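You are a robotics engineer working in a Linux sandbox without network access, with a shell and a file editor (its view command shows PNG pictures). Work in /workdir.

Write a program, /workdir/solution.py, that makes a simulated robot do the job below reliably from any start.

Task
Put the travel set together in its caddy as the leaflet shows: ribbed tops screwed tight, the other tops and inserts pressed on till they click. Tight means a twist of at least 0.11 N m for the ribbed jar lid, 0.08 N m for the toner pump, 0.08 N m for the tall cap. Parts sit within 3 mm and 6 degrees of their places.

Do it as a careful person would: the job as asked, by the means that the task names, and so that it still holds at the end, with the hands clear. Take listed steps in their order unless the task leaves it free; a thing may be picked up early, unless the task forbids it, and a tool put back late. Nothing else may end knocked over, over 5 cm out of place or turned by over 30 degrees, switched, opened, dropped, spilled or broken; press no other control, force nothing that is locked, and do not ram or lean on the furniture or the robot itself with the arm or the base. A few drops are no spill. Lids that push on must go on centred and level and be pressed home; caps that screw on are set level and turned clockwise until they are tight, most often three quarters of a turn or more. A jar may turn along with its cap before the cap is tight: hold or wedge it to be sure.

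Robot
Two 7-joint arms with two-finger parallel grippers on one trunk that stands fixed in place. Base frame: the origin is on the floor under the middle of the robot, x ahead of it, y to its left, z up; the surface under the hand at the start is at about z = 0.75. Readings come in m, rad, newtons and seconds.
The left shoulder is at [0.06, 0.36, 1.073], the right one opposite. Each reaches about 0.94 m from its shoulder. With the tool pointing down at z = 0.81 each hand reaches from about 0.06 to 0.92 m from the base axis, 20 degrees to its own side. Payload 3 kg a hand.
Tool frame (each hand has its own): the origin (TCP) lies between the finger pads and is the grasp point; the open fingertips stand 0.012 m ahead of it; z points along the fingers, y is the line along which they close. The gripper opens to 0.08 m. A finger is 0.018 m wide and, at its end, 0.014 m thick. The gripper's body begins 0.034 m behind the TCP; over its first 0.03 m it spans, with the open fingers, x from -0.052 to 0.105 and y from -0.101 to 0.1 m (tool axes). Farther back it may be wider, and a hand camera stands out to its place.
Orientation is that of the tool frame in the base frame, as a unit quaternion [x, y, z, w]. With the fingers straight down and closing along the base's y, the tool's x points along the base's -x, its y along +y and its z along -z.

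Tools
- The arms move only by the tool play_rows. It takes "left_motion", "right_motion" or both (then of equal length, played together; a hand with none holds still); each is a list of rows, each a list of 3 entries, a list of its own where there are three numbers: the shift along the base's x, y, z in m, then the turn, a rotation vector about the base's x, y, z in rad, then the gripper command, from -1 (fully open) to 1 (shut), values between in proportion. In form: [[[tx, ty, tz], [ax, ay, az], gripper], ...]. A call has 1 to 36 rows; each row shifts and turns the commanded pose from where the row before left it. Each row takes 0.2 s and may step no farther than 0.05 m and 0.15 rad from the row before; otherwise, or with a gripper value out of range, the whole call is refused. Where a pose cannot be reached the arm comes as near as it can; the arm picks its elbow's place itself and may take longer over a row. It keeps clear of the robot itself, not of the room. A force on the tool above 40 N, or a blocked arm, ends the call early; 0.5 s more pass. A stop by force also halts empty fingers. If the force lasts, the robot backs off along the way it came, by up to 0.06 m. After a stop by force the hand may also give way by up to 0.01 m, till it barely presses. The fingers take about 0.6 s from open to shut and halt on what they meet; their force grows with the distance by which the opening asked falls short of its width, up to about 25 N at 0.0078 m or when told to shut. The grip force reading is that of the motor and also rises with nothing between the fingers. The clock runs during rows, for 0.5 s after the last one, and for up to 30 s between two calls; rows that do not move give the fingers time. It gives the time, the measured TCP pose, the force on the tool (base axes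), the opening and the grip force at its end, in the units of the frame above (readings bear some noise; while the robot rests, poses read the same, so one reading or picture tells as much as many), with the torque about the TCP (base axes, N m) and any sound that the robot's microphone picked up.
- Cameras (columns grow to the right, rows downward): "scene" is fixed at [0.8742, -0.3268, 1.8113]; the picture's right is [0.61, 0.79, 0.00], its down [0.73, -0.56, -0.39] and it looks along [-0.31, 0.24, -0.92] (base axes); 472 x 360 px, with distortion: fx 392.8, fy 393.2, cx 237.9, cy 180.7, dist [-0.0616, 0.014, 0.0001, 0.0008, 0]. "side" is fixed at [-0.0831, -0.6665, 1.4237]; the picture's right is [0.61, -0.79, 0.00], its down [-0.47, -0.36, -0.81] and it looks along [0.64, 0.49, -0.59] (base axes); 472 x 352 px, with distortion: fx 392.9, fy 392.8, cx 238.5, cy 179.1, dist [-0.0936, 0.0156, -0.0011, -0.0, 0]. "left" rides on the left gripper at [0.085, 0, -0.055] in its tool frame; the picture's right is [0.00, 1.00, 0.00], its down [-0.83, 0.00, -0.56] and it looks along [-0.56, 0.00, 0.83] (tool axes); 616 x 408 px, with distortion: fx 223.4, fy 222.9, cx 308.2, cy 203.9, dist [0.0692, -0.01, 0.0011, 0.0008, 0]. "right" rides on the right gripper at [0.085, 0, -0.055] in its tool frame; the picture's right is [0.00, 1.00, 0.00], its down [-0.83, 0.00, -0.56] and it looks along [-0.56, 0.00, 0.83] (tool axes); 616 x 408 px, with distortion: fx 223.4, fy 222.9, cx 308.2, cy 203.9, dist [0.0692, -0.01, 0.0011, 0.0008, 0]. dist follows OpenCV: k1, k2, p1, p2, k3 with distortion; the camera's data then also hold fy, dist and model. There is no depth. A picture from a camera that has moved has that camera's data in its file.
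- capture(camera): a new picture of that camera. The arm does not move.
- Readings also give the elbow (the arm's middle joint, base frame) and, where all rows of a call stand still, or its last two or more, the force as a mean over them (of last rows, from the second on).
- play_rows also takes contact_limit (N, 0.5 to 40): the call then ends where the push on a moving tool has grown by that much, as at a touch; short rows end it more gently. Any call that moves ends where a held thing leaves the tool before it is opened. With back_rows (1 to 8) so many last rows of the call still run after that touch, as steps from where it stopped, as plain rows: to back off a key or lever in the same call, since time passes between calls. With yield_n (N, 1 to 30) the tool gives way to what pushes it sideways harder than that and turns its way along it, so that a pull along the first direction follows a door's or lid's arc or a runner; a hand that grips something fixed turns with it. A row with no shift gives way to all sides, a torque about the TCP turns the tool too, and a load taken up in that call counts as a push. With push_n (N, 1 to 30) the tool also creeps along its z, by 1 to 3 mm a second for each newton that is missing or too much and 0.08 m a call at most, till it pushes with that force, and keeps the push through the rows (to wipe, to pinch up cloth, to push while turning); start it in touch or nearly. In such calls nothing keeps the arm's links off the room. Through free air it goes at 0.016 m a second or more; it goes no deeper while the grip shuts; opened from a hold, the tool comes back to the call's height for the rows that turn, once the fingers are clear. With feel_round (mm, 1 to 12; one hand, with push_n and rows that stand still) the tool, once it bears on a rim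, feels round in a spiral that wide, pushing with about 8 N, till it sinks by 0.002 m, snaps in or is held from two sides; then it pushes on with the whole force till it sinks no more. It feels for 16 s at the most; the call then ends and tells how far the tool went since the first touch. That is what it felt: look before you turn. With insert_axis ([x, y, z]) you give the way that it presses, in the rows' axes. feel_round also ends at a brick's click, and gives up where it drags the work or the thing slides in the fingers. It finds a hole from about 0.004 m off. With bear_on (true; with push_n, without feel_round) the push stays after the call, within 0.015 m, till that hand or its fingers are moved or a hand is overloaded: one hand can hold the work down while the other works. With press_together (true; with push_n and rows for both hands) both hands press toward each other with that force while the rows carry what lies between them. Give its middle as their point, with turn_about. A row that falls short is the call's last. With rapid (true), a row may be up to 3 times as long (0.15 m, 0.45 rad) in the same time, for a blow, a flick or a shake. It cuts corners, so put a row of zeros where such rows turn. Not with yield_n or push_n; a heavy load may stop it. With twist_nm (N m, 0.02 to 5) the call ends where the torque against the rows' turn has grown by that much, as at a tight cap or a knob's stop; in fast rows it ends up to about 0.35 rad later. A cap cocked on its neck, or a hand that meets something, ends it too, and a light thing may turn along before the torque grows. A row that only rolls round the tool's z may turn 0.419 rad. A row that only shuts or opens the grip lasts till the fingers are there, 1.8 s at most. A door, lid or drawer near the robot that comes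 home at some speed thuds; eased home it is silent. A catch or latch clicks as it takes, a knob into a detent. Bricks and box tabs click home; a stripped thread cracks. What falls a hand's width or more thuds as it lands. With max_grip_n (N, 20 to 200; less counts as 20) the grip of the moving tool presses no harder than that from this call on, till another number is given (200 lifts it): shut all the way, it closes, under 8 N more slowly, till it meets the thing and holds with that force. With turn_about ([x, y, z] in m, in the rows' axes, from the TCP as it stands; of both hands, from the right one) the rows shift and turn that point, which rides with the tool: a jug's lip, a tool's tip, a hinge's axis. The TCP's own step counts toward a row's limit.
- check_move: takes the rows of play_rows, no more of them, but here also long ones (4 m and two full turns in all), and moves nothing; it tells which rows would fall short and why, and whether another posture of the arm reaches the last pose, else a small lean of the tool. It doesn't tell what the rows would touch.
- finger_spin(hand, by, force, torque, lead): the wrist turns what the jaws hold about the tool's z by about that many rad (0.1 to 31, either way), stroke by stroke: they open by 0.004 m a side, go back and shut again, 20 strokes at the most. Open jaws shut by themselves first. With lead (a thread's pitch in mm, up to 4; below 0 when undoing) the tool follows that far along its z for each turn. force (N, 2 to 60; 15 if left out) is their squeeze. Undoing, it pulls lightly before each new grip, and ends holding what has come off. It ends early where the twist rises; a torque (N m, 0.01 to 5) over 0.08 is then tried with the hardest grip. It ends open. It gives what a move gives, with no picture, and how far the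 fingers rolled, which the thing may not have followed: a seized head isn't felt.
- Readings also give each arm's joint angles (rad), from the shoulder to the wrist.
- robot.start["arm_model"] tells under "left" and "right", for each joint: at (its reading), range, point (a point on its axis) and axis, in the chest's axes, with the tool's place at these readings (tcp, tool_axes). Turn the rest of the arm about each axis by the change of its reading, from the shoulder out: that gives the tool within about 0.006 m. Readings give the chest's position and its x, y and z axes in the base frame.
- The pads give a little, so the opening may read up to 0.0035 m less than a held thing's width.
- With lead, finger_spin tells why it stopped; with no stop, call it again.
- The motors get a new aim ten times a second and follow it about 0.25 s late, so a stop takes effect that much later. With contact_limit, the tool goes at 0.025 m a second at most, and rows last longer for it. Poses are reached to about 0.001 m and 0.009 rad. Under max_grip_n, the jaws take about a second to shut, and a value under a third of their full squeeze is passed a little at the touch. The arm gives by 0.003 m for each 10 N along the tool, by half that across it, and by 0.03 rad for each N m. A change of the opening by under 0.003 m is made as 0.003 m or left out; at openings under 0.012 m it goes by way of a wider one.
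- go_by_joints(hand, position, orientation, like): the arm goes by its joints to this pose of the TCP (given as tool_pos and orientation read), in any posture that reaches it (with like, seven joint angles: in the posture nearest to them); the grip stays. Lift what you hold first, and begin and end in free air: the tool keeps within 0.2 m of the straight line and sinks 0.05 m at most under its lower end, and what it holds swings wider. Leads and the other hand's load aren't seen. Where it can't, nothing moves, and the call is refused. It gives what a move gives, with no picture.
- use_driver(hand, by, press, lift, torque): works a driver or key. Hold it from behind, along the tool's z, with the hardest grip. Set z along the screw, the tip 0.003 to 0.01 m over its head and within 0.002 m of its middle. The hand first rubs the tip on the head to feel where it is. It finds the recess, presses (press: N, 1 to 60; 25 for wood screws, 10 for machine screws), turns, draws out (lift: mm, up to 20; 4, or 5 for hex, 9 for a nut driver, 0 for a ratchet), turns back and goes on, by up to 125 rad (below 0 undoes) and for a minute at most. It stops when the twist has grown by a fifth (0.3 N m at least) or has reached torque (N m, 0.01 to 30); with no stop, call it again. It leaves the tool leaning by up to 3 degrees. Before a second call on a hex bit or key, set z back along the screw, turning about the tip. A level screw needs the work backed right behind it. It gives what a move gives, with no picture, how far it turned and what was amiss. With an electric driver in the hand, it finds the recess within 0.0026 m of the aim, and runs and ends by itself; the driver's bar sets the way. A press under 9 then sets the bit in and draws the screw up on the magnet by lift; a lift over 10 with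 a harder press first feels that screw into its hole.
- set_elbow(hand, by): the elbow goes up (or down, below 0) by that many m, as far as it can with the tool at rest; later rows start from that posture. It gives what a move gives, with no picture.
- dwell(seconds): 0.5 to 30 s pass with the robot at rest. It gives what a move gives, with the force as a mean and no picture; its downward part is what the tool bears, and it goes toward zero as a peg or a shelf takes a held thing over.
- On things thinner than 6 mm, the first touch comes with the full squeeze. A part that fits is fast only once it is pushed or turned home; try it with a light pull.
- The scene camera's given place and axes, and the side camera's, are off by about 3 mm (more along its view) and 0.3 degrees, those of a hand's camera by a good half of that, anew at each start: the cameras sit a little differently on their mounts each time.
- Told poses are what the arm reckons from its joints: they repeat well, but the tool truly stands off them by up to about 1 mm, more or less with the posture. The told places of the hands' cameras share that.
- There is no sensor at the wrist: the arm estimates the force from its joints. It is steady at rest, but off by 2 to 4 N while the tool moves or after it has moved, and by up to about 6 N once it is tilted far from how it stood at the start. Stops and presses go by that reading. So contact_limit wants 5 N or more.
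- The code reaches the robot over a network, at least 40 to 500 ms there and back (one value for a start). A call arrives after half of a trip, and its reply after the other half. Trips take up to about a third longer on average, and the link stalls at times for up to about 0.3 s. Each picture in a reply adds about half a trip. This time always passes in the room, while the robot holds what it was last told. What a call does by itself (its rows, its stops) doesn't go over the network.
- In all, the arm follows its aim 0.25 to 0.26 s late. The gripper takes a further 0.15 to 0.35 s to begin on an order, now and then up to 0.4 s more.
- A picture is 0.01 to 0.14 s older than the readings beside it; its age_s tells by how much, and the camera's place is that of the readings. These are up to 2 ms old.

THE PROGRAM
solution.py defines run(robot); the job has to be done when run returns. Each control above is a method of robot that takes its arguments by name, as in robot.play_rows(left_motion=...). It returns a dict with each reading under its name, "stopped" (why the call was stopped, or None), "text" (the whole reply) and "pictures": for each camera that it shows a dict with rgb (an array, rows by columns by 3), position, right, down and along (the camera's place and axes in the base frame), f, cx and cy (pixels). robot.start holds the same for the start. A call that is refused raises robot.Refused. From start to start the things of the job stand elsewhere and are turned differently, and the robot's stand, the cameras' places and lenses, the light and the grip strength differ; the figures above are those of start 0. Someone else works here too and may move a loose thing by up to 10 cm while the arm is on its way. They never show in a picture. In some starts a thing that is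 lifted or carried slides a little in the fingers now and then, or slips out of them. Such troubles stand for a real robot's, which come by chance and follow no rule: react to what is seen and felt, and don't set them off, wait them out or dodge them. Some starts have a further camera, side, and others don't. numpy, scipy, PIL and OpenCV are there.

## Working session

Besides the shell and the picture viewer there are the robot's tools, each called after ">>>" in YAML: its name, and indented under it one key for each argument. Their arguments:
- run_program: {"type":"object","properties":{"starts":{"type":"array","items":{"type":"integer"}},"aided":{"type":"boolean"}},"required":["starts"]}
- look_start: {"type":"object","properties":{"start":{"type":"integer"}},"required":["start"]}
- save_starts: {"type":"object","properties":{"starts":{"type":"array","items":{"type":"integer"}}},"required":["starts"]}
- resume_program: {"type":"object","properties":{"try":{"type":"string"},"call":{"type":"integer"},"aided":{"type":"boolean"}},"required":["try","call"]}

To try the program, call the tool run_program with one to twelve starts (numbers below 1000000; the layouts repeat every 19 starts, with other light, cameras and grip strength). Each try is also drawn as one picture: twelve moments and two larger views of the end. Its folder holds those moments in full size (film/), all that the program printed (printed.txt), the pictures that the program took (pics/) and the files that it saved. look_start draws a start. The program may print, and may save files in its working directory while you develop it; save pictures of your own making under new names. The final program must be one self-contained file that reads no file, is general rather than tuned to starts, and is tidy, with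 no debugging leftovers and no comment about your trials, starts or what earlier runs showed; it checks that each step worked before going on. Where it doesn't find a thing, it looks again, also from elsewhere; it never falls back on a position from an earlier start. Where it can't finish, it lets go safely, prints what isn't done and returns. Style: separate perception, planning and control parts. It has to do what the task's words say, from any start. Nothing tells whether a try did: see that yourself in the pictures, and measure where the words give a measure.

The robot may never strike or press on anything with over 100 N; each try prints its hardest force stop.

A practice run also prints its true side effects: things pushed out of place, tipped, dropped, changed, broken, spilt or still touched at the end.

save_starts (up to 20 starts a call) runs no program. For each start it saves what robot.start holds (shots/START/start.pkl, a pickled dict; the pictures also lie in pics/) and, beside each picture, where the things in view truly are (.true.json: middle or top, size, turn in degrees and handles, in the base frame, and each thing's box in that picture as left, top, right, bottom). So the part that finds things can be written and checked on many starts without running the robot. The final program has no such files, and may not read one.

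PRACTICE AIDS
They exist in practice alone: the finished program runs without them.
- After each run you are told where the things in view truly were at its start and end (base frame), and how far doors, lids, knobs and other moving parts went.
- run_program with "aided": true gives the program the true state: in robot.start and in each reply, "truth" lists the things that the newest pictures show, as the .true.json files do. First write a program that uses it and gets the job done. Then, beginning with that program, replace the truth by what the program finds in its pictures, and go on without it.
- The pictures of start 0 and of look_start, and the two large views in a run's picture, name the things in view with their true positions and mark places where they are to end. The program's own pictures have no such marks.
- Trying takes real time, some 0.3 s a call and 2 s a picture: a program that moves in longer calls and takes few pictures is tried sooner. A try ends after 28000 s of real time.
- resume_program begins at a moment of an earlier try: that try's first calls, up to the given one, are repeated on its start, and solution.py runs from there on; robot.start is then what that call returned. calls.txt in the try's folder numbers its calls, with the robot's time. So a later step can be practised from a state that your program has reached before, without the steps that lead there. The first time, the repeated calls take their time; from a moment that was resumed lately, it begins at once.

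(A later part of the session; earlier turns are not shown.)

```bash
cd /workdir && wc -l src/*.py && awk 'length>130 {print FILENAME": "FNR": "length}' src/*.py && sed -n 120,160p src/c4_find.py
```

```text
   125 src/a_geometry.py
   194 src/b1_shapes.py
    72 src/b2_parts.py
    14 src/b3_gripper.py
    27 src/b4_colours.py
    83 src/b5_job.py
   103 src/c1_camera.py
   130 src/c2_fit.py
   181 src/c3_search.py
   174 src/c4_find.py
   153 src/c5_scene.py
   176 src/c6_observer.py
   121 src/d1_kinematics.py
   535 src/d2_planner.py
   185 src/e1_arm.py
   557 src/e2_assembler.py
  2830 total
src/c4_find.py: 140: 137


def fit_loose(shape, T, views, others, slabs, reaches=(5, 4, 3, 3, 2, 2)):
    """Fits a loose part. One that all but stands or lies flat is taken to do so, unless a mat's edge may tilt it."""
    fit = fit_pose(shape, T, views, stiffness(4 * MM, 0.2), others, reaches, pivot=shape.heart)
    flat = settled(shape, fit.pose, slabs)
    if turn_between(flat, fit.pose) < 14 * DEG:
        tie, cloud = stiffness([3 * MM, 3 * MM, 0.5 * MM], [0.002, 0.002, 0.1]), apply(flat, shape.sparse_cloud)
        flat_fit = fit_pose(shape, flat, views, tie, others, (3, 2, 2), pivot=shape.heart)
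        even = floor_under(cloud, slabs, 2 * MM).max() == floor_under(cloud, slabs, -2 * MM).min()
        if flat_fit.support > fit.support - (0.12 if even or turn_between(flat, fit.pose) < 5 * DEG else 0.02):
            return flat_fit
    return fit


def openness(shape, T, views, others, end):
    """How open a cap looks at its foot (0) or its top (1): above 0 if open, below if shut, 0 if out of sight.

    The wall of a bore is darker than its rim, whereas its floor may shine."""
    ring, found = np.array([level(angle * DEG) for angle in range(0, 360, 15)]), []
    rim, lip = (apply(T, ring * radius + end * shape.height * UP) for radius in ((shape.bore + shape.radius) / 2, shape.bore - 0.8 * MM))
    for view in views:
        if (2 * end - 1) * unit(view.eye - apply(T, shape.middle)) @ T[:3, 2] > 0.35 and in_sight(view, rim, others).mean() > 0.9:
            darkening = sample(view.tones, view.project(rim)) - sample(view.tones, view.project(lip))
            found.append(np.quantile(darkening[:, 2], 0.75) - 0.22)
    return float(np.mean(found)) if found else 0.0


def find_loose(name, evidence, area, floors, others, slabs, random):
    """Finds a part that stands, leans or lies within the area, on a floor between those two heights."""
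    shape = SHAPES[name]
    votes = evidence.votes(shape)

    def rated(T):
        fit = judged(evidence, shape, votes, fit_loose(shape, T, evidence.views, others, slabs))
        fit.worth -= unrest(shape, fit.pose, slabs) / (10 * MM) + 0.2 * (tilt_of(fit.pose) > 105 * DEG)
        return fit

    spins = [turn(spin * DEG * UP) for spin in ([0, 30, 60] if shape.square else [0])]
    fits, heights = [], floors[0] + np.array([shape.heart[2], shape.half_width])
    for rank, (strength, spot) in enumerate(evidence.spots(shape, votes, area, heights, 12)):
```

```bash
cd /workdir && cat src/d2_planner.py
```

```text
ROOMY = 15 * MM
FINGER_PLAY = 9 * MM
WIDE_PLAY = 32 * MM  # opening that far strips off a part that clings to a pad
SAG = 14 * MM
HOVER = 27 * MM  # a part that has slid down as far as it can is still clear
STEEPEST = 56 * DEG
SHOVE_GAP = 6 * MM
HOPELESS = 40  # the cost of a place where a part cannot be grasped
PARKED = {hand: pose(pointing_down(side * 40 * DEG), [0.42, side * 0.62, 1.1]) for hand, side in zip(HANDS, (1, -1))}


def hull(opening, sweep=0.0, load=None, grip=None):
    """Boxes round a hand with their safety margins, drawn back by the sweep, and round a load that may yet sag."""
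    margins = np.array([1.2, 1.2, 2, 2, 2, 2, 3, 3, 3, 5, 5, 3, 3]) * MM
    boxes = gripper_boxes(opening) + margins[:, None, None] * np.array([-1, 1])[:, None]
    boxes[:, 0, 2] -= sweep
    if load:
        cloud = SHAPES[load].sparse_cloud
        slices = np.array_split(apply(grip.pose, cloud[np.argsort(cloud[:, 2])]), 4)
        boxes = np.vstack([boxes, [(points.min(0), points.max(0) + SAG * UP) for points in slices]])
    return boxes


def box_corners(boxes):
    return np.array([corner for box in boxes for corner in itertools.product(*box.T)])


def distance_to_boxes(points, tools, boxes):
    """For each tool pose, how far the points stay from the boxes that ride on it, up to ROOMY."""
    least = np.full(len(tools), ROOMY)
    middles, halves = boxes.mean(1).astype(np.float32), (np.diff(boxes, axis=1)[:, 0] / 2).astype(np.float32)
    for chunk in (slice(first, first + 24) for first in range(0, len(tools), 24)):
        R, t = tools[chunk, :3, :3], tools[chunk, :3, 3]
        centres, extents = middles @ R.transpose(0, 2, 1) + t[:, None], (halves + ROOMY) @ np.abs(R).transpose(0, 2, 1)
        for middle, half, low, high in zip(middles, halves, (centres - extents).min(0), (centres + extents).max(0)):
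            near = points[((points > low) & (points < high)).all(1)]
            if len(near):
                local = R.transpose(0, 2, 1).astype(np.float32) @ (near.T - t[..., None]).astype(np.float32)
                least[chunk] = np.minimum(least[chunk], (np.abs(local - middle[:, None]) - half[:, None]).max(1).min(1))
    return least


def crowding(room):
    """The cost of having only so much room."""
    return np.where(room < 0, np.inf, 3 * (1 - room / ROOMY) ** 2)


def lean_of(tools):
    return np.arccos(np.clip(-tools[..., 2, 2], -1, 1))


def resting(shape, spot, yaw, slant):
    """The pose of a shape that is slanted, then turned about the vertical, and touches the ground over the spot."""
    R = turn(yaw * UP) @ turn([0, slant, 0])
    return pose(R, spot + resting_heights(shape, R[None]) * UP - R @ shape.heart)


def standoff(name):
    """How far from its grasp a hand is clear of the part."""
    return max(45 * MM, SHAPES[name].height - STEPS[name].hold + 32 * MM)


@dataclass(eq=False)
class Grip:
    """A way to hold a part: its pose in the tool frame, its width between the fingers, and a cost."""

    pose: np.ndarray
    width: float
    cost: float = 0.0

    def displaced(self, error):
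        """The grip that comes about if the part is off by a small motion; the jaws undo some of that."""
        return Grip(pose(turn(rotvec_of(error[:3, :3]) * [0, 1, 0]), error[:3, 3] * [1, 0, 1]) @ self.pose, self.width)

    def narrowed(self, shape, down, width):
        """The grip after the part has slid down until only that width of it is left between the pads."""
        for slide in np.arange(0, 0.03, MM):
            x, y, z = np.abs(apply(self.pose, shape.cloud) + slide * down - PAD_MIDDLE * UP).T
            if 2 * y[(x < 7 * MM) & (z < 9 * MM)].max(initial=0) < width + 3 * MM:
                break
        return Grip(shifted(self.pose, slide * down), width)


def grip_across(lean, height, aside, width, cost):
    """A grip across the part's axis: the pads' middle is at that height, and so far off the axis toward the hand."""
    tool = pose(pointing_down(0, lean), [np.sign(lean) * aside, 0, height])
    return Grip(inverse(backed_off(tool, PAD_MIDDLE)), width, cost + (aside / (7 * MM)) ** 2)


@cache
def standing_grips(name, straight):
    """The ways to hold a standing part: straight along its axis, or also at a slant."""
    step = STEPS[name]
    tall = SHAPES[name].width(step.hold - MM, 2.5 * MM) > step.width - MM
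    return [grip_across(lean * DEG, step.hold - PAD_MIDDLE + higher * MM, 0, step.width, 0.2 * higher)
            for lean in ([0] if straight else [0, -15, 15, -28, 30, 45]) for higher in (0, 2.5, 5)[:2 + (tall and lean != 0)]]


@cache
def lying_grips(name):
    """The ways to hold a lying part: across it wherever its wall is even, and from end to end if it is short.

    The latter is not for the soft lip balm, nor for a part whose open end could slip over a fingertip and jam there."""
    shape, best = SHAPES[name], STEPS[name].hold - PAD_MIDDLE
    asides, found = np.array([0, 2.5, 5, 7]) * MM, []
    for height in (best + 4 * MM, best, *np.arange(best - 6 * MM, 4 * MM, -12 * MM)):
        width = shape.width(height, 12 * MM)
        if shape.width(height, 6 * MM) > width - MM:
            cost = np.sqrt(abs(height - best) / (20 * MM)) + (abs(width - STEPS[name].width) > 2 * MM)
            found += [grip_across(way * lean * DEG, height, aside, width, cost) for way in (-1, 1) for aside in asides
                      for lean in (0, 15, 25, 35, 40, 45, 50, 55, 60, 75, 90, 105, 120, 135)]
    if shape.height < 0.07 and name != "lip balm" and not shape.gapes(10 * MM):
        for flip, aside in itertools.product((1, -1), asides):
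            tool = pose(turn([0, np.pi / 2, 0]) @ pointing_down(flip * np.pi / 2), [aside, 0, shape.height / 2])
            found.append(Grip(inverse(backed_off(tool, PAD_MIDDLE)), shape.height, 2.5 + (aside / (7 * MM)) ** 2))
    return found


@cache
def inverted_grips(name):
    """The ways to hold a part that stands on its head, at a slant from which it can be laid down."""
    shape = SHAPES[name]
    widths = {height: shape.width(height, 12 * MM) for height in np.arange(-2, 16, 4) * MM}
    return [grip_across(lean * DEG, height, aside * MM, width, abs(height - 8 * MM) / (10 * MM))
            for height, width in widths.items() if shape.width(height, 8 * MM) > width - MM
            for lean in (-150, -135, -130, 130, 135, 150) for aside in (0, 3, 6)]


@dataclass
class Goals:
    """Poses in which a part may be left, with their costs, and the things that the hand may come close to there."""

    kind: str  # "seat", "floor", or for hanging the pump "stand" or "neck"
    poses: np.ndarray
    costs: np.ndarray
    near: tuple = ()


@dataclass
class Transfer:
    """A plan to pick a part up: with which hand, how the part's frame lies in it, and where it is to go."""

    name: str
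    hand: str
    tool: np.ndarray
    grip: Grip
    goals: Goals


@dataclass
class Shove:
    """A plan to push a part along with the shut fingers, from a tool pose beside it."""

    name: str
    hand: str
    tool: np.ndarray
    shift: np.ndarray


@dataclass
class Route:
    """Straight moves, then perhaps a swing by the joints into a posture, and straight moves on from there."""

    first: list
    posture: np.ndarray = None
    then: list = ()


class Planner:
    """Chooses grasps, places, viewpoints and routes that keep an arm clear of the scene and of the parked arm."""

    def __init__(self, scene, kinematics):
        self.scene, self.kinematics = scene, kinematics
        self.parked = {hand: arm.body(arm.relaxed(PARKED[hand])[0]) for hand, arm in kinematics.items()}
        self.failures = []

    def room(self, tools, boxes, ignore=()):
        """How far a hand stays from the things of the scene at each pose; below 0 if it touches them or the table."""
        corners = box_corners(boxes) @ tools[:, :3, :3].transpose(0, 2, 1) + tools[:, None, :3, 3]
        above = (corners[..., 2] - floor_under(corners, self.scene.mats, 4 * MM)).min(1)
        room = np.where(above < 0, above, ROOMY)
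        room[above >= 0] = distance_to_boxes(self.scene.obstacles(ignore), tools[above >= 0], boxes)
        return room

    def arm_room(self, hand, postures):
        """How far the arm stays from the parked arm, the table and the larger things in each posture."""
        balls, radii = self.kinematics[hand].balls(postures), Kinematics.BALLS
        other, other_radii = self.parked[HANDS[hand == "left"]]
        gaps = [(np.linalg.norm(balls[:, :, None] - other, axis=3) - other_radii).min(2) - radii - 0.01,
                balls[:, :5, 2] - radii[:5] - TABLE - 0.03]
        gaps += [shape.distance(apply(inverse(T), balls[:, :5])) - radii[:5]
                 for shape, T in self.scene.things() if shape.reach > 0.04]
        return np.hstack(gaps).min(1)

    def passable(self, hand, postures):
        """Whether the arm stays clear on its way, or at least comes no nearer to anything than it is at first."""
        room = self.arm_room(hand, postures)
        return room.min() > min(room[0], 0) - 3 * MM

    def distrust(self, name, hand):
        """The cost of using a hand again whose plans for a part have failed."""
        return 1.5 * sum(plan.name == name and plan.hand == hand for plan in self.failures)

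    def lifted(self, hand, T, height):
        """The pose raised to that height; at the limits of the arm's reach it also moves away from them."""
        wrist = (backed_off(T, 0.21)[:3, 3] - self.kinematics[hand].points[0]) * [1, 1, 0]
        rise, reach = max(height - T[2, 3], 0), np.linalg.norm(wrist)
        return shifted(T, rise * UP + np.clip(np.clip(reach, 0.35, 0.78) - reach, -rise, rise) * wrist / reach)

    def strain(self, hand, tools, bound_for=None):
        """The cost of reaching each pose and of rising from it, and the postures for it."""
        arm = self.kinematics[hand]
        postures, slack = arm.relaxed(tools, bound_for)
        hovers, room = [backed_off(T, 0.055) for T in tools], self.arm_room(hand, postures)
        for away in (hovers, [raised(T, 0.02) for T in tools], [self.lifted(hand, T, 0.93) for T in hovers]):
            moved, reached = arm.solve(away, postures, False, 10)
            slack, room = np.minimum(slack, np.where(reached, arm.slack(moved), -1)), np.minimum(room, self.arm_room(hand, moved))
        costs = 8 * np.maximum(0.6 - slack, 0) ** 2 + crowding(np.minimum(room, ROOMY))
        return np.where(slack > 0.15, costs, np.inf), postures

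    def grasps(self, name, straight):
        """The tool poses that grasp a part where it is, with their grips and costs."""
        shape, T = SHAPES[name], self.scene.poses[name]
        standing = tilt_of(T) < 30 * DEG
        frames = spun(T, 4) if shape.square else spun(T @ pose(turn(heading(T[2, :3]) * UP)), 36 if standing else 48)
        if name == "roller ball" and straight:
            slants = [turned_about(T, slant * DEG * level(way * DEG), apply(T, shape.heart))
                      for slant in (15, 30) for way in range(0, 360, 45)]
            frames = np.vstack([frames, *(spun(slanted, 24) for slanted in slants)])
        inverted = tilt_of(T) > 150 * DEG
        kinds = standing_grips(name, straight) if standing else inverted_grips(name) if inverted else lying_grips(name)
        tools = np.vstack([frames @ inverse(grip.pose) for grip in kinds])
        kinds = np.repeat(kinds, len(frames))
        keep = (lean_of(tools) < STEEPEST) & (np.abs(tools[:, 2, 1]) < np.sin(24 * DEG))
        tools, kinds = tools[keep], kinds[keep]
        costs = np.array([grip.cost for grip in kinds]) + lean_of(tools) ** 2 + (not straight) * 3 * np.abs(tools[:, 2, 1])
        for gaps in (np.abs(tools - plan.tool) for plan in self.failures):
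            costs += 3 * (gaps.max((1, 2)) < 0.6) * (gaps[:, :3, 3].max(1) < 12 * MM)
        widths = np.round([grip.width for grip in kinds], 3)
        for width in set(widths):
            boxes, alike = hull(min(width + FINGER_PLAY, 0.08), standoff(name)), np.flatnonzero(widths == width)
            costs[alike] += crowding(self.room(tools[alike], boxes, (name,)))
            alike = alike[np.isfinite(costs[alike])]
            costs[alike[distance_to_boxes(apply(T, shape.sparse_cloud), tools[alike], boxes) < -MM]] = np.inf
        keep = np.isfinite(costs)
        return tools[keep], kinds[keep], costs[keep]

    def socket(self, name, kind):
        """The part's place in the caddy, or where the pump hangs until it is taken anew."""
        poses = spun(self.scene.socket(name, kind), 4 if SHAPES[name].square else 24)
        return Goals(kind, poses, np.zeros(len(poses)), self.scene.holders(name, kind))

    def seating_hands(self, name):
        """The hands that reach a part's seat and have room there."""
        tools = np.vstack([self.releases(name, grip, self.socket(name, "seat"))[0] for grip in standing_grips(name, True)])
        return [hand for hand in HANDS if len(tools) and np.isfinite(self.strain(hand, tools)[0]).any()]

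    def onward_cost(self, name, T, hands):
        """The cost for one of the hands of taking a part from above if it stood at that pose."""
        return self.grasp_costs(name, spun(T, 12) @ inverse(standing_grips(name, True)[0].pose), hands).min()

    def upright_rests(self, name, shun):
        """Places to stand a part up; it may be let go at a slant from which it settles upright."""
        shape = SHAPES[name]
        foot = shape.solids[0].profile
        tipping = min(np.arctan2(foot[foot[:, 1] == 0, 0].max() + shape.solids[0].core.min(), shape.heart[2]), 35 * DEG)
        poses, costs, hands = [], [], self.seating_hands(name) or HANDS
        for cost, spot in self.scene.free_spots(name, shun):
            cost += min(self.onward_cost(name, pose(None, spot), hands), 20)
            for yaw, share in itertools.product(range(0, 360, 30), (0, -0.2, 0.2, -0.4, 0.4)):
                poses.append(resting(shape, spot, yaw * DEG, share * tipping))
                costs.append(cost + 3 * abs(share))
        return Goals("floor", np.reshape(poses, (-1, 4, 4)), np.array(costs))

    def lying_rests(self, name, shun):
        """Places to lay a part down from which it can be stood up. It may be let go with its foot still a little up."""
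        shape, spots = SHAPES[name], self.scene.free_spots(name, shun)
        places = [(spot, yaw * DEG) for _, spot in spots for yaw in range(0, 360, 20)]
        flat, slanted = (np.reshape([resting(shape, *place, -tilt * DEG) for place in places], (-1, 4, 4)) for tilt in (90, 104))
        grasp = pose(pointing_down(np.pi, -45 * DEG), [8 * MM, 0, STEPS[name].hold])
        costs = np.repeat([cost for cost, _ in spots], 18) + self.grasp_costs(name, flat @ grasp, HANDS)
        poses, costs = np.vstack([flat, slanted]), np.r_[costs, costs + 6]
        return Goals("floor", np.vstack([poses, poses @ pose(turn(np.pi * UP))]), np.tile(costs, 2))

    def rests_as_held(self, name, R):
        """Places to leave a part whose axes can only be turned about the vertical."""
< truncated lines 287-299 >
...      """The tool poses that leave a part so gripped at one of the goals, and their costs."""
        tools = goals.poses @ inverse(grip.pose)
        keep = (lean_of(tools) < STEEPEST) & np.isfinite(goals.costs)
        keep &= goals.kind == "floor" or abs(grip.width - STEPS[name].width) < 2 * MM
        tools, boxes = tools[keep], hull(grip.width + FINGER_PLAY, standoff(name))
        costs = goals.costs[keep] + lean_of(tools) ** 2 + crowding(self.room(tools, boxes, (name, *goals.near)))
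        best = np.argsort(costs)[:min(40, np.isfinite(costs).sum())]
        return tools[best], costs[best]

    def transfer(self, name, goals):
        """The best plan that brings a part from where it is to one of the goals, or None."""
        tools, kinds, costs = self.grasps(name, goals.kind == "seat")
        plans = []
        for grip in dict.fromkeys(kinds[np.argsort(costs)]):
            picks = np.flatnonzero(kinds == grip)
            if plans and costs[picks].min() > min(cost for cost, _ in plans) - 0.5:
                break
            drops, drop_costs = self.releases(name, grip, goals)
            for hand in HANDS if len(drops) else ():
                (pick_strain, before), (drop_strain, after) = self.strain(hand, tools[picks]), self.strain(hand, drops)
                total = (costs[picks] + pick_strain)[:, None] + drop_costs + drop_strain + self.distrust(name, hand)
                total += 0.3 * np.abs(before[:, None] - after).max(2) + 0.1 * np.abs(before - Kinematics.REST).sum(1)[:, None]
                best = picks[total.min(1).argmin()]
                if np.isfinite(total.min()):
                    plans.append((total.min(), Transfer(name, hand, tools[best], grip, goals)))
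        return min(plans, key=lambda plan: plan[0])[1] if plans else None

    def release(self, hand, posture, name, grip, goals):
        """The best tool pose for leaving a held part at one of the goals, or None."""
        tools, costs = self.releases(name, grip, goals)
        if not len(tools):
            return None
        strain, postures = self.strain(hand, tools)
        costs = costs + strain + 0.5 * np.abs(postures - posture).max(1)
        return tools[costs.argmin()] if np.isfinite(costs.min()) else None

    def rests(self, name, shun=()):
        """The places for putting a part aside, away from the points to shun: upright ones first, then lying ones."""
        if name != "toner pump":
            yield self.upright_rests(name, shun)
        elif name not in self.scene.poses or tilt_of(self.scene.poses[name]) > 30 * DEG:
            if np.isfinite(self.onward_cost(name, self.scene.socket(name, "stand"), self.seating_hands(name) or HANDS)):
                yield self.socket(name, "stand")
            if "toner bottle" in self.scene.placed:
                yield self.socket(name, "neck")
        yield self.lying_rests(name, shun)

    def relocation(self, name, shun=()):
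        """A plan that puts a part aside, or None."""
        return next(filter(None, (self.transfer(name, goals) for goals in self.rests(name, shun))), None)

    def own_move(self, name):
        """If the part's seat is free, a plan that takes it there or else to a better place to start from."""
        if not self.seating_hands(name):
            return None
        plan = self.transfer(name, self.socket(name, "seat")) if tilt_of(self.scene.poses[name]) < 26 * DEG else None
        return plan or self.relocation(name)

    def supposing(self, changes):
        """A planner for the scene with some things elsewhere, or gone where their pose is None."""
        other = copy.copy(self)
        other.scene = copy.copy(self.scene)
        other.scene.poses = {name: T for name, T in {**self.scene.poses, **changes}.items() if T is not None}
        return other

    def best_grasp_cost(self, name):
        tools, _, costs = (np.concatenate(both) for both in zip(self.grasps(name, True), self.grasps(name, False)))
        best = np.argsort(costs)[:150]
        return min((costs[best] + self.strain(hand, tools[best])[0]).min() for hand in HANDS) if len(best) else np.inf

    def free_run(self, name, way):
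        """How far a part can slide in a direction until it meets a thing, a mat's edge or the table's."""
        shape, T, slabs = SHAPES[name], self.scene.poses[name], self.scene.slabs
        points, cloud = apply(inverse(T), self.scene.obstacles((name,))), apply(T, shape.sparse_cloud)
        gap = min(shape.distance(points).min(), 5 * MM) - 2 * MM
        floor = max(floor_under(cloud, slabs).max(), cloud[:, 2].min() + 2 * MM)
        for run in np.arange(0, 0.15, 5 * MM):
            heart = apply(T, shape.heart) + run * way
            inland = cv2.pointPolygonTest(self.scene.table.astype(np.float32), heart[:2].tolist(), True)
            if (shape.distance(points - run * way @ T[:3, :3]).min() < gap or inland < shape.reach + 0.02
                    or floor_under(cloud + run * way, slabs).max() > floor):
                break
        return run - 5 * MM

    def pushers(self, name, way):
        """Tool poses that have the shut fingertips low down just behind a part, with a flat side toward it."""
        shape, T, across = SHAPES[name], self.scene.poses[name], np.cross(UP, way)
        cloud, heart, tips = apply(T, shape.cloud), apply(T, shape.heart), box_corners(gripper_boxes(0)[:2])
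        behind = ((heart - cloud) @ way)[np.abs((cloud - heart) @ across) < 12 * MM].max()
        tools = []
        for yaw, lean, roll in itertools.product(range(0, 360, 90), (0, -20, 20, -40, 40), (0, -20, 20)):
            R = turn((heading(way) + yaw * DEG) * UP) @ turn([roll * DEG, 0, 0]) @ pointing_down(0, lean * DEG)
            corners = tips @ R.T
            place = heart - (behind + SHOVE_GAP + (corners @ way).max()) * way - (corners.mean(0) @ across) * across
            floor = max(floor_under(place, self.scene.slabs[:-1], 25 * MM), cloud[:, 2].min())
            lows = np.arange(floor + 3 * MM, max(heart[2], floor + 4 * MM), 6 * MM)
            tools += [pose(R, [*place[:2], low - corners[:, 2].min()]) for low in lows]
        tools = np.array(tools)
        return tools[distance_to_boxes(cloud, tools, hull(0, standoff(name))) > 0]

    def shoves(self, name, way):
        """The plans for pushing a part ever farther in a direction, with their costs.

        A push may fall short, so it is judged by the worse of its last two stages."""
        shape, T, tools = SHAPES[name], self.scene.poses[name], self.pushers(name, way)
        room = self.room(tools, hull(0, standoff(name)), (name,))
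        costs = lean_of(tools) ** 2 + 100 * (tools[:, 2, 3] - TABLE) + crowding(room)
        before = HOPELESS
        for length in np.arange(0.015, self.free_run(name, way) - SHOVE_GAP, 0.015):
            ends, there = tools.copy(), shifted(T, length * way)
            ends[:, :3, 3] += (length + SHOVE_GAP) * way
            fine = np.isfinite(costs) & (self.room(ends, hull(0), (name,)) > 0)
            tools, ends, costs = tools[fine], ends[fine], costs[fine]
            if not fine.any():
                return
            clearance = shape.distance(apply(inverse(there), self.scene.obstacles((name,)))).min()
            after = min(self.supposing({name: there}).best_grasp_cost(name), HOPELESS)
            outcome, before = (after + max(before, after)) / 2 - 300 * min(clearance, 0.03) + 15 * length, after
            for hand in HANDS:
                total = outcome + costs + self.strain(hand, tools)[0] + self.strain(hand, ends)[0] + self.distrust(name, hand)
                if np.isfinite(total.min()):
                    yield total.min(), Shove(name, hand, tools[total.argmin()], (length + SHOVE_GAP) * way)

    def shove(self, name):
        """The best plan that pushes a part to where it can be grasped, or at least has more room, or None."""
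        T = self.scene.poses[name]
        standing = tilt_of(T) < 30 * DEG
        apiece = 30 if standing and not SHAPES[name].square else 90
        angles = heading(T[:3, 0 if standing else 2]) + np.arange(0, 360, apiece) * DEG
        plans = [plan for angle in angles for plan in self.shoves(name, level(angle))] if self.seating_hands(name) else []
        return min(plans, key=lambda plan: plan[0])[1] if plans else None

    def next_move(self, name):
        """The next plan on the way to seating a part. Parts that block it, or that it would shut in, are moved first."""
        seat, place = self.scene.seat(name), self.scene.poses[name][:3, 3]
        seated = self.supposing({name: seat})
        for other in self.scene.loose_near([seat[:3, 3]], name):
            plan = np.isinf(seated.best_grasp_cost(other)) and self.relocation(other, [seat[:3, 3]])
            if plan:
                return plan
        blockers = self.scene.loose_near([place, seat[:3, 3]], name)
        for means, count in itertools.product((Planner.own_move, Planner.shove), range(len(blockers) + 1)):
            plan = means(self.supposing(dict.fromkeys(blockers[:count])), name)
            if plan and count:
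                plans = (self.relocation(other, [place, seat[:3, 3]]) for other in reversed(blockers[:count]))
                plan = next(filter(None, plans), None)
            if plan:
                return plan
        return None

    def opening(self, name, tool, width, most=2 * FINGER_PLAY):
        """A finger opening for going round a part: up to so much more than its width, as far as there is room."""
        for opening in np.minimum(width + np.arange(most, FINGER_PLAY + MM, -FINGER_PLAY / 2), 0.08):
            if self.room(tool[None], hull(opening, standoff(name)), (name,))[0] > 2 * MM:
                return opening
        return min(width + FINGER_PLAY, 0.08)

    def still_fits(self, name, tool, opening):
        """Whether a grasp that has been adjusted keeps the hand off the other things."""
        return self.room(tool[None], hull(opening, standoff(name)), (name,))[0] > -MM

    def lift(self, name, T):
        """How far a part at that pose has to rise to be clear of the things round it."""
        points, shape = apply(inverse(T), self.scene.obstacles((name,))), SHAPES[name]
        points = points[np.linalg.norm(points - shape.middle, axis=1) < shape.reach + 0.1]
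        rises = np.arange(0.02, 0.1, 0.01)
        return next((rise for rise in rises if shape.distance(points - rise * T[2, :3]).min(initial=1) > 6 * MM), 0.1)

    def viewpoint(self, hand, posture, eye, target):
        """A tool pose that has the camera at about that place, with the target well in view, or None."""
        axes = np.array([pointing_down(yaw * DEG, lean * DEG) for yaw in range(0, 360, 20) for lean in range(0, 41, 10)])
        sight = unit(target - eye) @ (axes @ CAMERA_MOUNT[:3, :3])
        costs = 2 * (sight[:, 0] / 0.55) ** 4 + 2 * ((sight[:, 1] + 0.12) / 0.25) ** 4
        for height in (0, 0.04, 0.08):
            tools = np.array([pose(R, eye + height * UP - R @ CAMERA_MOUNT[:3, 3]) for R in axes[costs < 4]])
            if len(tools):
                strain, postures = self.strain(hand, tools)
                total = costs[costs < 4] + strain + np.abs(postures - posture).max(1)
                total[self.room(tools, hull(0.08)) < ROOMY] = np.inf
                if np.isfinite(total.min()):
                    return tools[total.argmin()]
        return None

    def second_view(self, hand, tool, target, boxes, bound_for=None):
        """A tool pose near the given one from which the camera sees the target from another side, or None."""
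        toward = (target - apply(tool, CAMERA_MOUNT[:3, 3])) * [1, 1, 0]
        nearer = toward * max(0.0, 1 - 0.025 / max(np.linalg.norm(toward), MM))
        best = [nearer] * bool(np.linalg.norm(nearer) > 0.045 and lean_of(tool) < 25 * DEG)
        wide, narrow = ([size * level(heading(tool[:3, 1]) + way * DEG) for way in ways]
                        for size, ways in ((0.07, (0, 180)), (0.045, (0, 180, 45, 135, 225, 315))))
        tools = np.array([shifted(tool, shift + height * UP) for shifts in (best + wide, narrow)
                          for height in (0.01, 0.04, 0.07) for shift in shifts])
        fine = np.isfinite(self.strain(hand, tools, bound_for)[0]) & (self.room(tools, boxes) > 8 * MM)
        return tools[fine.argmax()] if fine.any() else None

    def turning_range(self, hand, posture, tool, name):
        """How far a hand round a seated part can turn about the vertical, clockwise and the other way."""
        arm, boxes = self.kinematics[hand], hull(STEPS[name].width + FINGER_PLAY)
        ranges, sense = [], np.sign(arm.forward(posture)[1][0, 6, 2])
        for way in (-1, 1):
            angles = np.arange(0, max(way * sense * (limit[6] - posture[6]) for limit in (arm.low, arm.high)) - 0.3, 5 * DEG)
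            tools = np.reshape([turned_about(tool, way * angle * UP, tool[:3, 3]) for angle in angles], (-1, 4, 4))
            blocked = np.flatnonzero(self.room(tools, boxes, (name, "caddy", *self.scene.stack(name))) < MM)
            ranges.append(max(0, (blocked[0] if len(blocked) else len(angles)) - 1) * 5 * DEG)
        return ranges

    def route(self, hand, posture, start, goal, boxes, bound_for=None):
        """A way to the goal that rises no higher than it must and ends in a good posture, or None."""
        arm = self.kinematics[hand]
        (wanted,), (slack,) = arm.relaxed(goal, bound_for)
        direct = None
        for height in np.arange(max(start[2, 3], goal[2, 3]), 1.2, 0.015):
            corners = [start, self.lifted(hand, start, height), self.lifted(hand, goal, height), goal]
            if self.room(waypoints(corners[1:3], 0.015, 0.12), boxes).min() > 0.8 * ROOMY:
                postures = arm.follow(posture, corners)
                if postures is not None and self.passable(hand, postures):
                    direct = Route(corners[1:])
                    if np.abs(postures[-1] - wanted).max() < 0.6 and arm.slack(postures[-1]) > min(0.3, slack - 0.1):
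                        return direct
                break
        return (slack > 0 and self.swing_route(hand, posture, start, wanted, goal, boxes)) or direct

    def swing_route(self, hand, posture, start, wanted, goal, boxes):
        """A route that goes by the joints, high above the things, or None."""
        arm = self.kinematics[hand]
        for height in np.arange(0.94, 1.15, 0.05):
            leaving, landing = self.lifted(hand, start, height), self.lifted(hand, goal, height)
            up, down = arm.follow(posture, [start, leaving]), arm.follow(wanted, [goal, landing])
            if up is None or down is None:
                continue
            postures = np.linspace(up[-1], down[-1], 30)
            tools = np.array([raised(T, -0.02) for T in arm.tools(postures)])
            if self.room(tools, boxes).min() >= ROOMY and self.passable(hand, np.vstack([up, postures, down])):
                return Route([leaving], down[-1], [landing, goal])
        return None
```

```bash
cd /workdir && sed -n 1,290p src/e2_assembler.py
```

```text
OVERVIEWS = {"right": [(0.34, -0.32), (0.5, -0.25)], "left": [(0.34, 0.24), (0.5, 0.15)]}
ROUND_A_MAT = [(-0.1, 0.13), (0.07, 0.1), (0.07, -0.1), (-0.1, -0.1), (-0.06, -0.26)]
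ROUND_A_SPOT = [(-0.09, 0.08), (0.05, 0.0), (-0.09, -0.08)]
RIGHT_MAT_PARTS = {"roller ball", "talc shaker", "brush handle", "tall cap", "sifter", "brush head", "talc cap", "wide cover"}
MOVES, SETBACKS = 14, 5  # in one go at a part
PATIENCE = 3600  # s
STROKES = 140


class Assembler:
    """Does the job part by part, with one arm at work and the other parked."""

    def __init__(self, robot):
        chest = pose(np.array(robot.start["chest axes"]).T, robot.start["chest position"])
        self.arms = {hand: Arm(robot, hand) for hand in HANDS}
        self.scene, self.start_time = Scene(), robot.start["time_s"]
        self.observer = Observer(self.scene)
        self.planner = Planner(self.scene, {hand: Kinematics(robot.start["arm_model"][hand], chest) for hand in HANDS})

    # Getting about

    def go(self, arm, goal, bound_for=None):
        """Takes a hand to a pose, over the things on the table, in a posture that suits the pose it is bound for."""
        route = self.planner.route(arm.hand, arm.posture, arm.aim, goal, arm.boxes, bound_for)
        if route is None:
            raise Setback(f"there is no way for the {arm.hand} hand")
        arm.parked = False
        if arm.move(*route.first) and route.posture is not None:
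            self.swing(arm, route.posture, route.then[0])
            arm.move(*route.then)
        if arm.stopped or np.linalg.norm(arm.tool[:3, 3] - goal[:3, 3]) > 10 * MM:
            arm.back_out()
            raise Setback(f"the {arm.hand} hand did not get through")

    def swing(self, arm, posture, goal, splits=2):
        """Goes by the joints, in several parts if the robot finds no way for the whole."""
        if arm.swing(goal, posture):
            return
        if not splits:
            raise Setback(f"the {arm.hand} arm cannot change its posture")
        halfway = (arm.posture + posture) / 2
        self.swing(arm, halfway, self.planner.kinematics[arm.hand].tools(halfway)[0], splits - 1)
        self.swing(arm, posture, goal, splits - 1)

    def park(self, arm):
        if not arm.parked:
            self.go(arm, PARKED[arm.hand])
            arm.parked = True

    def use(self, hand):
        """The arm of that hand, once the other one is out of its way."""
        self.park(self.arms[HANDS[hand == "left"]])
        return self.arms[hand]

    def nearest_first(self, place):
        return sorted(HANDS, key=lambda hand: np.linalg.norm(self.planner.kinematics[hand].points[0] - place))

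    # Looking

    def look_from(self, arm, goal, bound_for=None):
        self.go(arm, goal, bound_for)
        return arm.look()

    def look_around(self, arm, centre, places):
        """Pictures from above the places, which are given from a centre, outward being the hand's own side."""
        views, centre = [], np.array([*centre[:2], TABLE])
        for ahead, outward in places:
            offset = np.array([ahead, outward if arm.hand == "left" else -outward, 0])
            goal = self.planner.viewpoint(arm.hand, arm.posture, centre + offset + 0.24 * UP, centre + offset * [0, 0.7, 0])
            if goal is not None:
                views.append(self.look_from(arm, goal))
        return views

    def look_from_aside(self, arm, hover, target, boxes, bound_for=None):
        """A picture of a target from beside a hover pose, in a list that is empty if there is no room for that."""
        aside = self.planner.second_view(arm.hand, hover, target, boxes, bound_for)
        return [] if aside is None else [self.look_from(arm, aside, bound_for)]

    def inspect(self, arm, name, tool, hover, target, opening):
        """On the way to a tool pose, pictures of a target: from aside, and from the hover pose with that opening."""
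        views = self.look_from_aside(arm, hover, target, np.vstack([arm.boxes, hull(opening)]), tool)
        arm.opening = opening
        views.append(self.look_from(arm, hover, tool))
        self.observer.check_neighbours(views, name)
        return views

    def overview(self):
        """Finds the fixtures roughly, from high above, and returns each hand's pictures."""
        views = {hand: [] for hand in HANDS}
        for attempt in range(2):
            for hand, places in OVERVIEWS.items():
                arm, axes = self.use(hand), pointing_down(0, 10 * DEG)
                arm.opening = 0.08
                eye = np.array([*places[attempt], 1.17])
                views[hand].append(self.look_from(arm, pose(axes, eye - axes @ CAMERA_MOUNT[:3, 3])))
                arm.calibrate(views[hand])
            if self.observer.find_fixtures(views["left"] + views["right"]):
                return views
        raise Setback("the caddy, the mats or the leaflet are not to be seen")

    def survey(self):
        """Finds everything on the table. Each part is looked for round its usual mat first."""
        views = self.overview()
        for hand in HANDS:
            views[hand] += self.look_around(self.use(hand), self.scene.poses[f"{hand} mat"][:3, 3], ROUND_A_MAT)
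            self.arms[hand].calibrate(views[hand])
        self.observer.find_fixtures(views["left"] + views["right"])
        for hand, (_, mat) in zip(HANDS, self.scene.mats):
            names = [name for name in self.scene.agenda if (name in RIGHT_MAT_PARTS) == (hand == "right") and name not in UNITS]
            self.observer.find_parts(names, views[hand], mat[:3, 3], 0.25)
        return True

    def search(self, name):
        """Looks for a missing part: first where it was last seen, then over both mats, at last on its own seat."""
        place = self.scene.missing[name]
        near, far = self.nearest_first(place)
        rounds = [(near, place, ROUND_A_SPOT, 0.2)]
        rounds += [(hand, self.scene.poses[f"{hand} mat"][:3, 3], ROUND_A_MAT, 0.35) for hand in (near, far)]
        for hand, centre, places, reach in rounds:
            views = self.look_around(self.use(hand), centre, places)
            if views:
                self.observer.check_neighbours(views)
                self.observer.find_parts(list(self.scene.missing), views, centre, reach)
            if name in self.scene.poses:
                return
        if STEPS[name].onto in ("caddy", *self.scene.placed):
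            views = self.look_closely(apply(self.scene.seat(name), SHAPES[name].heart), 0.06 * level(np.pi / 2))
            if views:
                self.observer.measure_seated(name, views)
        self.scene.missing.pop(name, None)

    def look_closely(self, target, offset):
        """Pictures of a target from two places, which lie by that offset to either side of it."""
        arm, views = self.use(self.nearest_first(target)[0]), []
        for way in (-1, 1):
            goal = self.planner.viewpoint(arm.hand, arm.posture, target + way * offset + 0.14 * UP, target)
            if goal is not None:
                views.append(self.look_from(arm, goal))
        return views

    def look_into(self, name):
        """Looks at a lying cap from both ends to see which of them is open."""
        T = self.scene.poses[name]
        views = self.look_closely(apply(T, SHAPES[name].heart), 0.11 * level(heading(T[:3, 2])))
        if views and self.observer.confirm(name, views):
            self.observer.orient(name, views)

    def check_well(self, name):
        """Looks whether the parts in a well still stand in it. If they don't, they are to be looked for."""
        scene, stack = self.scene, self.scene.stack(name)
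        for way in (90, 0):
            target = scene.poses[stack[0]][:3, 3] + stacked(stack).heart
            views = self.look_closely(target, 0.07 * level(way * DEG))
            if not views or self.observer.follow_socket(name, "seat", views):
                return True
            self.observer.find_caddy(views + self.look_around(self.use(self.nearest_first(target)[0]), target, ROUND_A_SPOT))
        scene.lose_stack(stack)
        return False

    def check_set(self):
        """Looks the caddy over, and tells whether all that was put in it still stands there."""
        centre = self.scene.poses["caddy"][:3, 3]
        views = self.look_around(self.use(self.nearest_first(centre)[0]), centre, ROUND_A_SPOT)
        bases = [name for name in self.scene.placed if name in WELLS]
        return all([views and self.observer.follow_socket(name, "seat", views) or self.check_well(name) for name in bases])

    # Picking and placing

    def approach(self, plan, opening):
        """Brings a hand to a part as planned, if a close look shows the part where it was thought to be.

        Returns the arm and the tool pose, adjusted to what was seen."""
        arm, name, shape = self.use(plan.hand), plan.name, SHAPES[plan.name]
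        expected = self.scene.poses[name]
        views = self.inspect(arm, name, plan.tool, backed_off(plan.tool, standoff(name)), apply(expected, shape.heart), opening)
        if not self.observer.confirm(name, views) or self.scene.missing:
            raise Surprise(f"the {', '.join(self.scene.missing)} has been moved")
        tool = self.scene.poses[name] @ inverse(expected) @ plan.tool
        if apart(shape, self.scene.poses[name], expected) > 12 * MM or not self.planner.still_fits(name, tool, opening):
            raise Surprise(f"the {name} is not quite where it seemed to be")
        arm.move(backed_off(tool, standoff(name)), tool, contact_limit=TOUCH + 1)
        if np.linalg.norm(arm.tool[:3, 3] - tool[:3, 3]) > 3 * MM:
            arm.move(backed_off(tool, standoff(name)))
            raise Setback(f"the fingers met something on their way to the {name}")
        return arm, tool

    def pick(self, plan):
        """Takes a part up, and returns the arm that holds it."""
        name, opening = plan.name, self.planner.opening(plan.name, plan.tool, plan.grip.width)
        arm, tool = self.approach(plan, opening)
        if not arm.hold(name, plan.grip.displaced(inverse(arm.tool) @ tool)):
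            arm.set_opening(opening)
            arm.move(backed_off(tool, standoff(name)))
            raise Setback(f"the fingers did not get hold of the {name}")
        lift = self.planner.lift(name, self.scene.poses[name])
        del self.scene.poses[name]
        arm.move(raised(arm.aim, lift), step=0.015)
        return arm

    def shove(self, plan):
        """Pushes a part along. It then has to be found anew."""
        arm, tool = self.approach(plan, 0.0)
        arm.move(shifted(tool, plan.shift), step=4 * MM, contact_limit=TOUCH + 3)
        clear = shifted(arm.aim, -4 * MM * unit(plan.shift))
        self.scene.lose(plan.name, apply(self.scene.poses[plan.name], SHAPES[plan.name].heart) + clear[:3, 3] - tool[:3, 3])
        arm.move(clear, backed_off(clear, standoff(plan.name)), step=0.025)

    def release_pose(self, arm, goals):
        tool = self.planner.release(arm.hand, arm.posture, arm.load, arm.grip, goals)
        if tool is None:
            raise Setback(f"the {arm.load} cannot be brought to its place as it is held")
        return tool

    def check_grip(self, arm, view):
        arm.grip = Grip(self.observer.grip_seen(arm.load, arm.grip.pose, view), arm.grip.width)

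    def leave(self, arm, name, T):
        """Lets go of a part, which then has that pose, draws the hand back and feels whether it has clung to a pad."""
        width = arm.grip.width
        self.scene.put(name, T)
        for tries_left in (2, 1, 0):
            arm.let_go(self.planner.opening(name, arm.tool, width, WIDE_PLAY))
            start = arm.aim
            arm.move(backed_off(start, standoff(name)), step=0.025)
            if not (tries_left and arm.meets(width)):
                break
            arm.move(start, contact_limit=TOUCH)

    def set_down(self, arm, goals):
        """Stands or lays the held part on the table."""
        name = arm.load
        for _ in range(2):
            grip, tool = arm.grip.pose, self.release_pose(arm, goals)
            self.check_grip(arm, self.look_from(arm, raised(tool, 0.03), tool))
            if turn_between(arm.grip.pose, grip) < 4 * DEG:
                break
        T = tool @ grip
        tool = shifted(tool, T[:3, 3] - (tool @ arm.grip.pose)[:3, 3])
        arm.move(raised(tool, 8 * MM), contact_limit=TOUCH)
        if not arm.stopped:
            arm.move(raised(tool, -MM), step=1.5 * MM, contact_limit=TOUCH)
        self.leave(arm, name, settled(SHAPES[name], T, self.scene.mats, np.inf))

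    def find_socket(self, arm, kind):
        """Hovers over the socket of the held part, measures both, and returns the tool pose that seats the part."""
        name, shape = arm.load, SHAPES[arm.load]
        for _ in range(4):
            grip, depth = arm.grip.pose, self.scene.depth(name, kind)
            tool = self.release_pose(arm, self.planner.socket(name, kind))
            expected = tool @ grip
            views = self.inspect(arm, name, tool, raised(tool, depth + HOVER), expected[:3, 3] + depth * UP, 0.0)
            self.check_grip(arm, views[-1])
            if self.observer.follow_socket(name, kind, views):
                if turn_between(arm.grip.pose, grip) < 6 * DEG:
                    return aligned(shape, self.scene.socket(name, kind), expected) @ inverse(arm.grip.pose)
            elif kind != "stand":
                self.observer.find_caddy(self.look_around(arm, expected[:3, 3], ROUND_A_SPOT) or views)
        if kind != "stand" and self.scene.stack(name):
            self.scene.lose_stack(self.scene.stack(name))
        raise Setback(f"the place for the {name} is not to be seen")

    def feel_in(self, arm, rest, overrun, tolerance):
        """Lowers the held part to its rest, and tells how far short of that it stopped.

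        While it stops on a rim, it is set down again a little to each side in turn, and at last in the middle."""
        asides = [shifted(rest, spread * MM * level(heading(rest[:3, 0]) + way * DEG))
                  for spread in (0.9, 1.7) for way in (0, 180, 60, 240, 120, 300)]
        for count, goal in enumerate([rest, *asides, rest]):
            if count:
                above = raised(arm.aim, 1.5 * MM + max(GIVE * arm.force[2], 0))
                arm.move(above, raised(goal, above[2, 3] - goal[2, 3]))
            arm.move(raised(goal, -overrun), step=(2.5 if arm.aim[2, 3] > rest[2, 3] + 0.03 else 1.5) * MM, contact_limit=TOUCH)
            short = arm.tool[2, 3] - rest[2, 3]
            if arm.clicked or short < tolerance:
                break
        return short

    def insert(self, arm, kind):
        """Brings the held part into its socket until it rests there, on its catch or on its thread.

        Returns the height of the TCP at which the part is right home. A screw top that seems to stand high on its
        neck is let go and looked at, since lifting it would take the bottle along if it has caught after all."""
        name, step = arm.load, STEPS[arm.load]
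        travel, fit = (step.travel, step.fit) if kind == "seat" else (8 * MM, "loose")
        for _ in range(2):
            tool, depth = self.find_socket(arm, kind), self.scene.depth(name, kind)
            arm.move(raised(tool, depth + 0.02), raised(tool, depth + 5 * MM), step=0.015)
            arm.clicked = False
            overrun, tolerance = (MM, 0.35 * (depth - travel)) if fit == "loose" else (3 * MM, min(2 * MM, (depth - travel) / 2))
            short = self.feel_in(arm, raised(tool, travel), overrun, tolerance)
```

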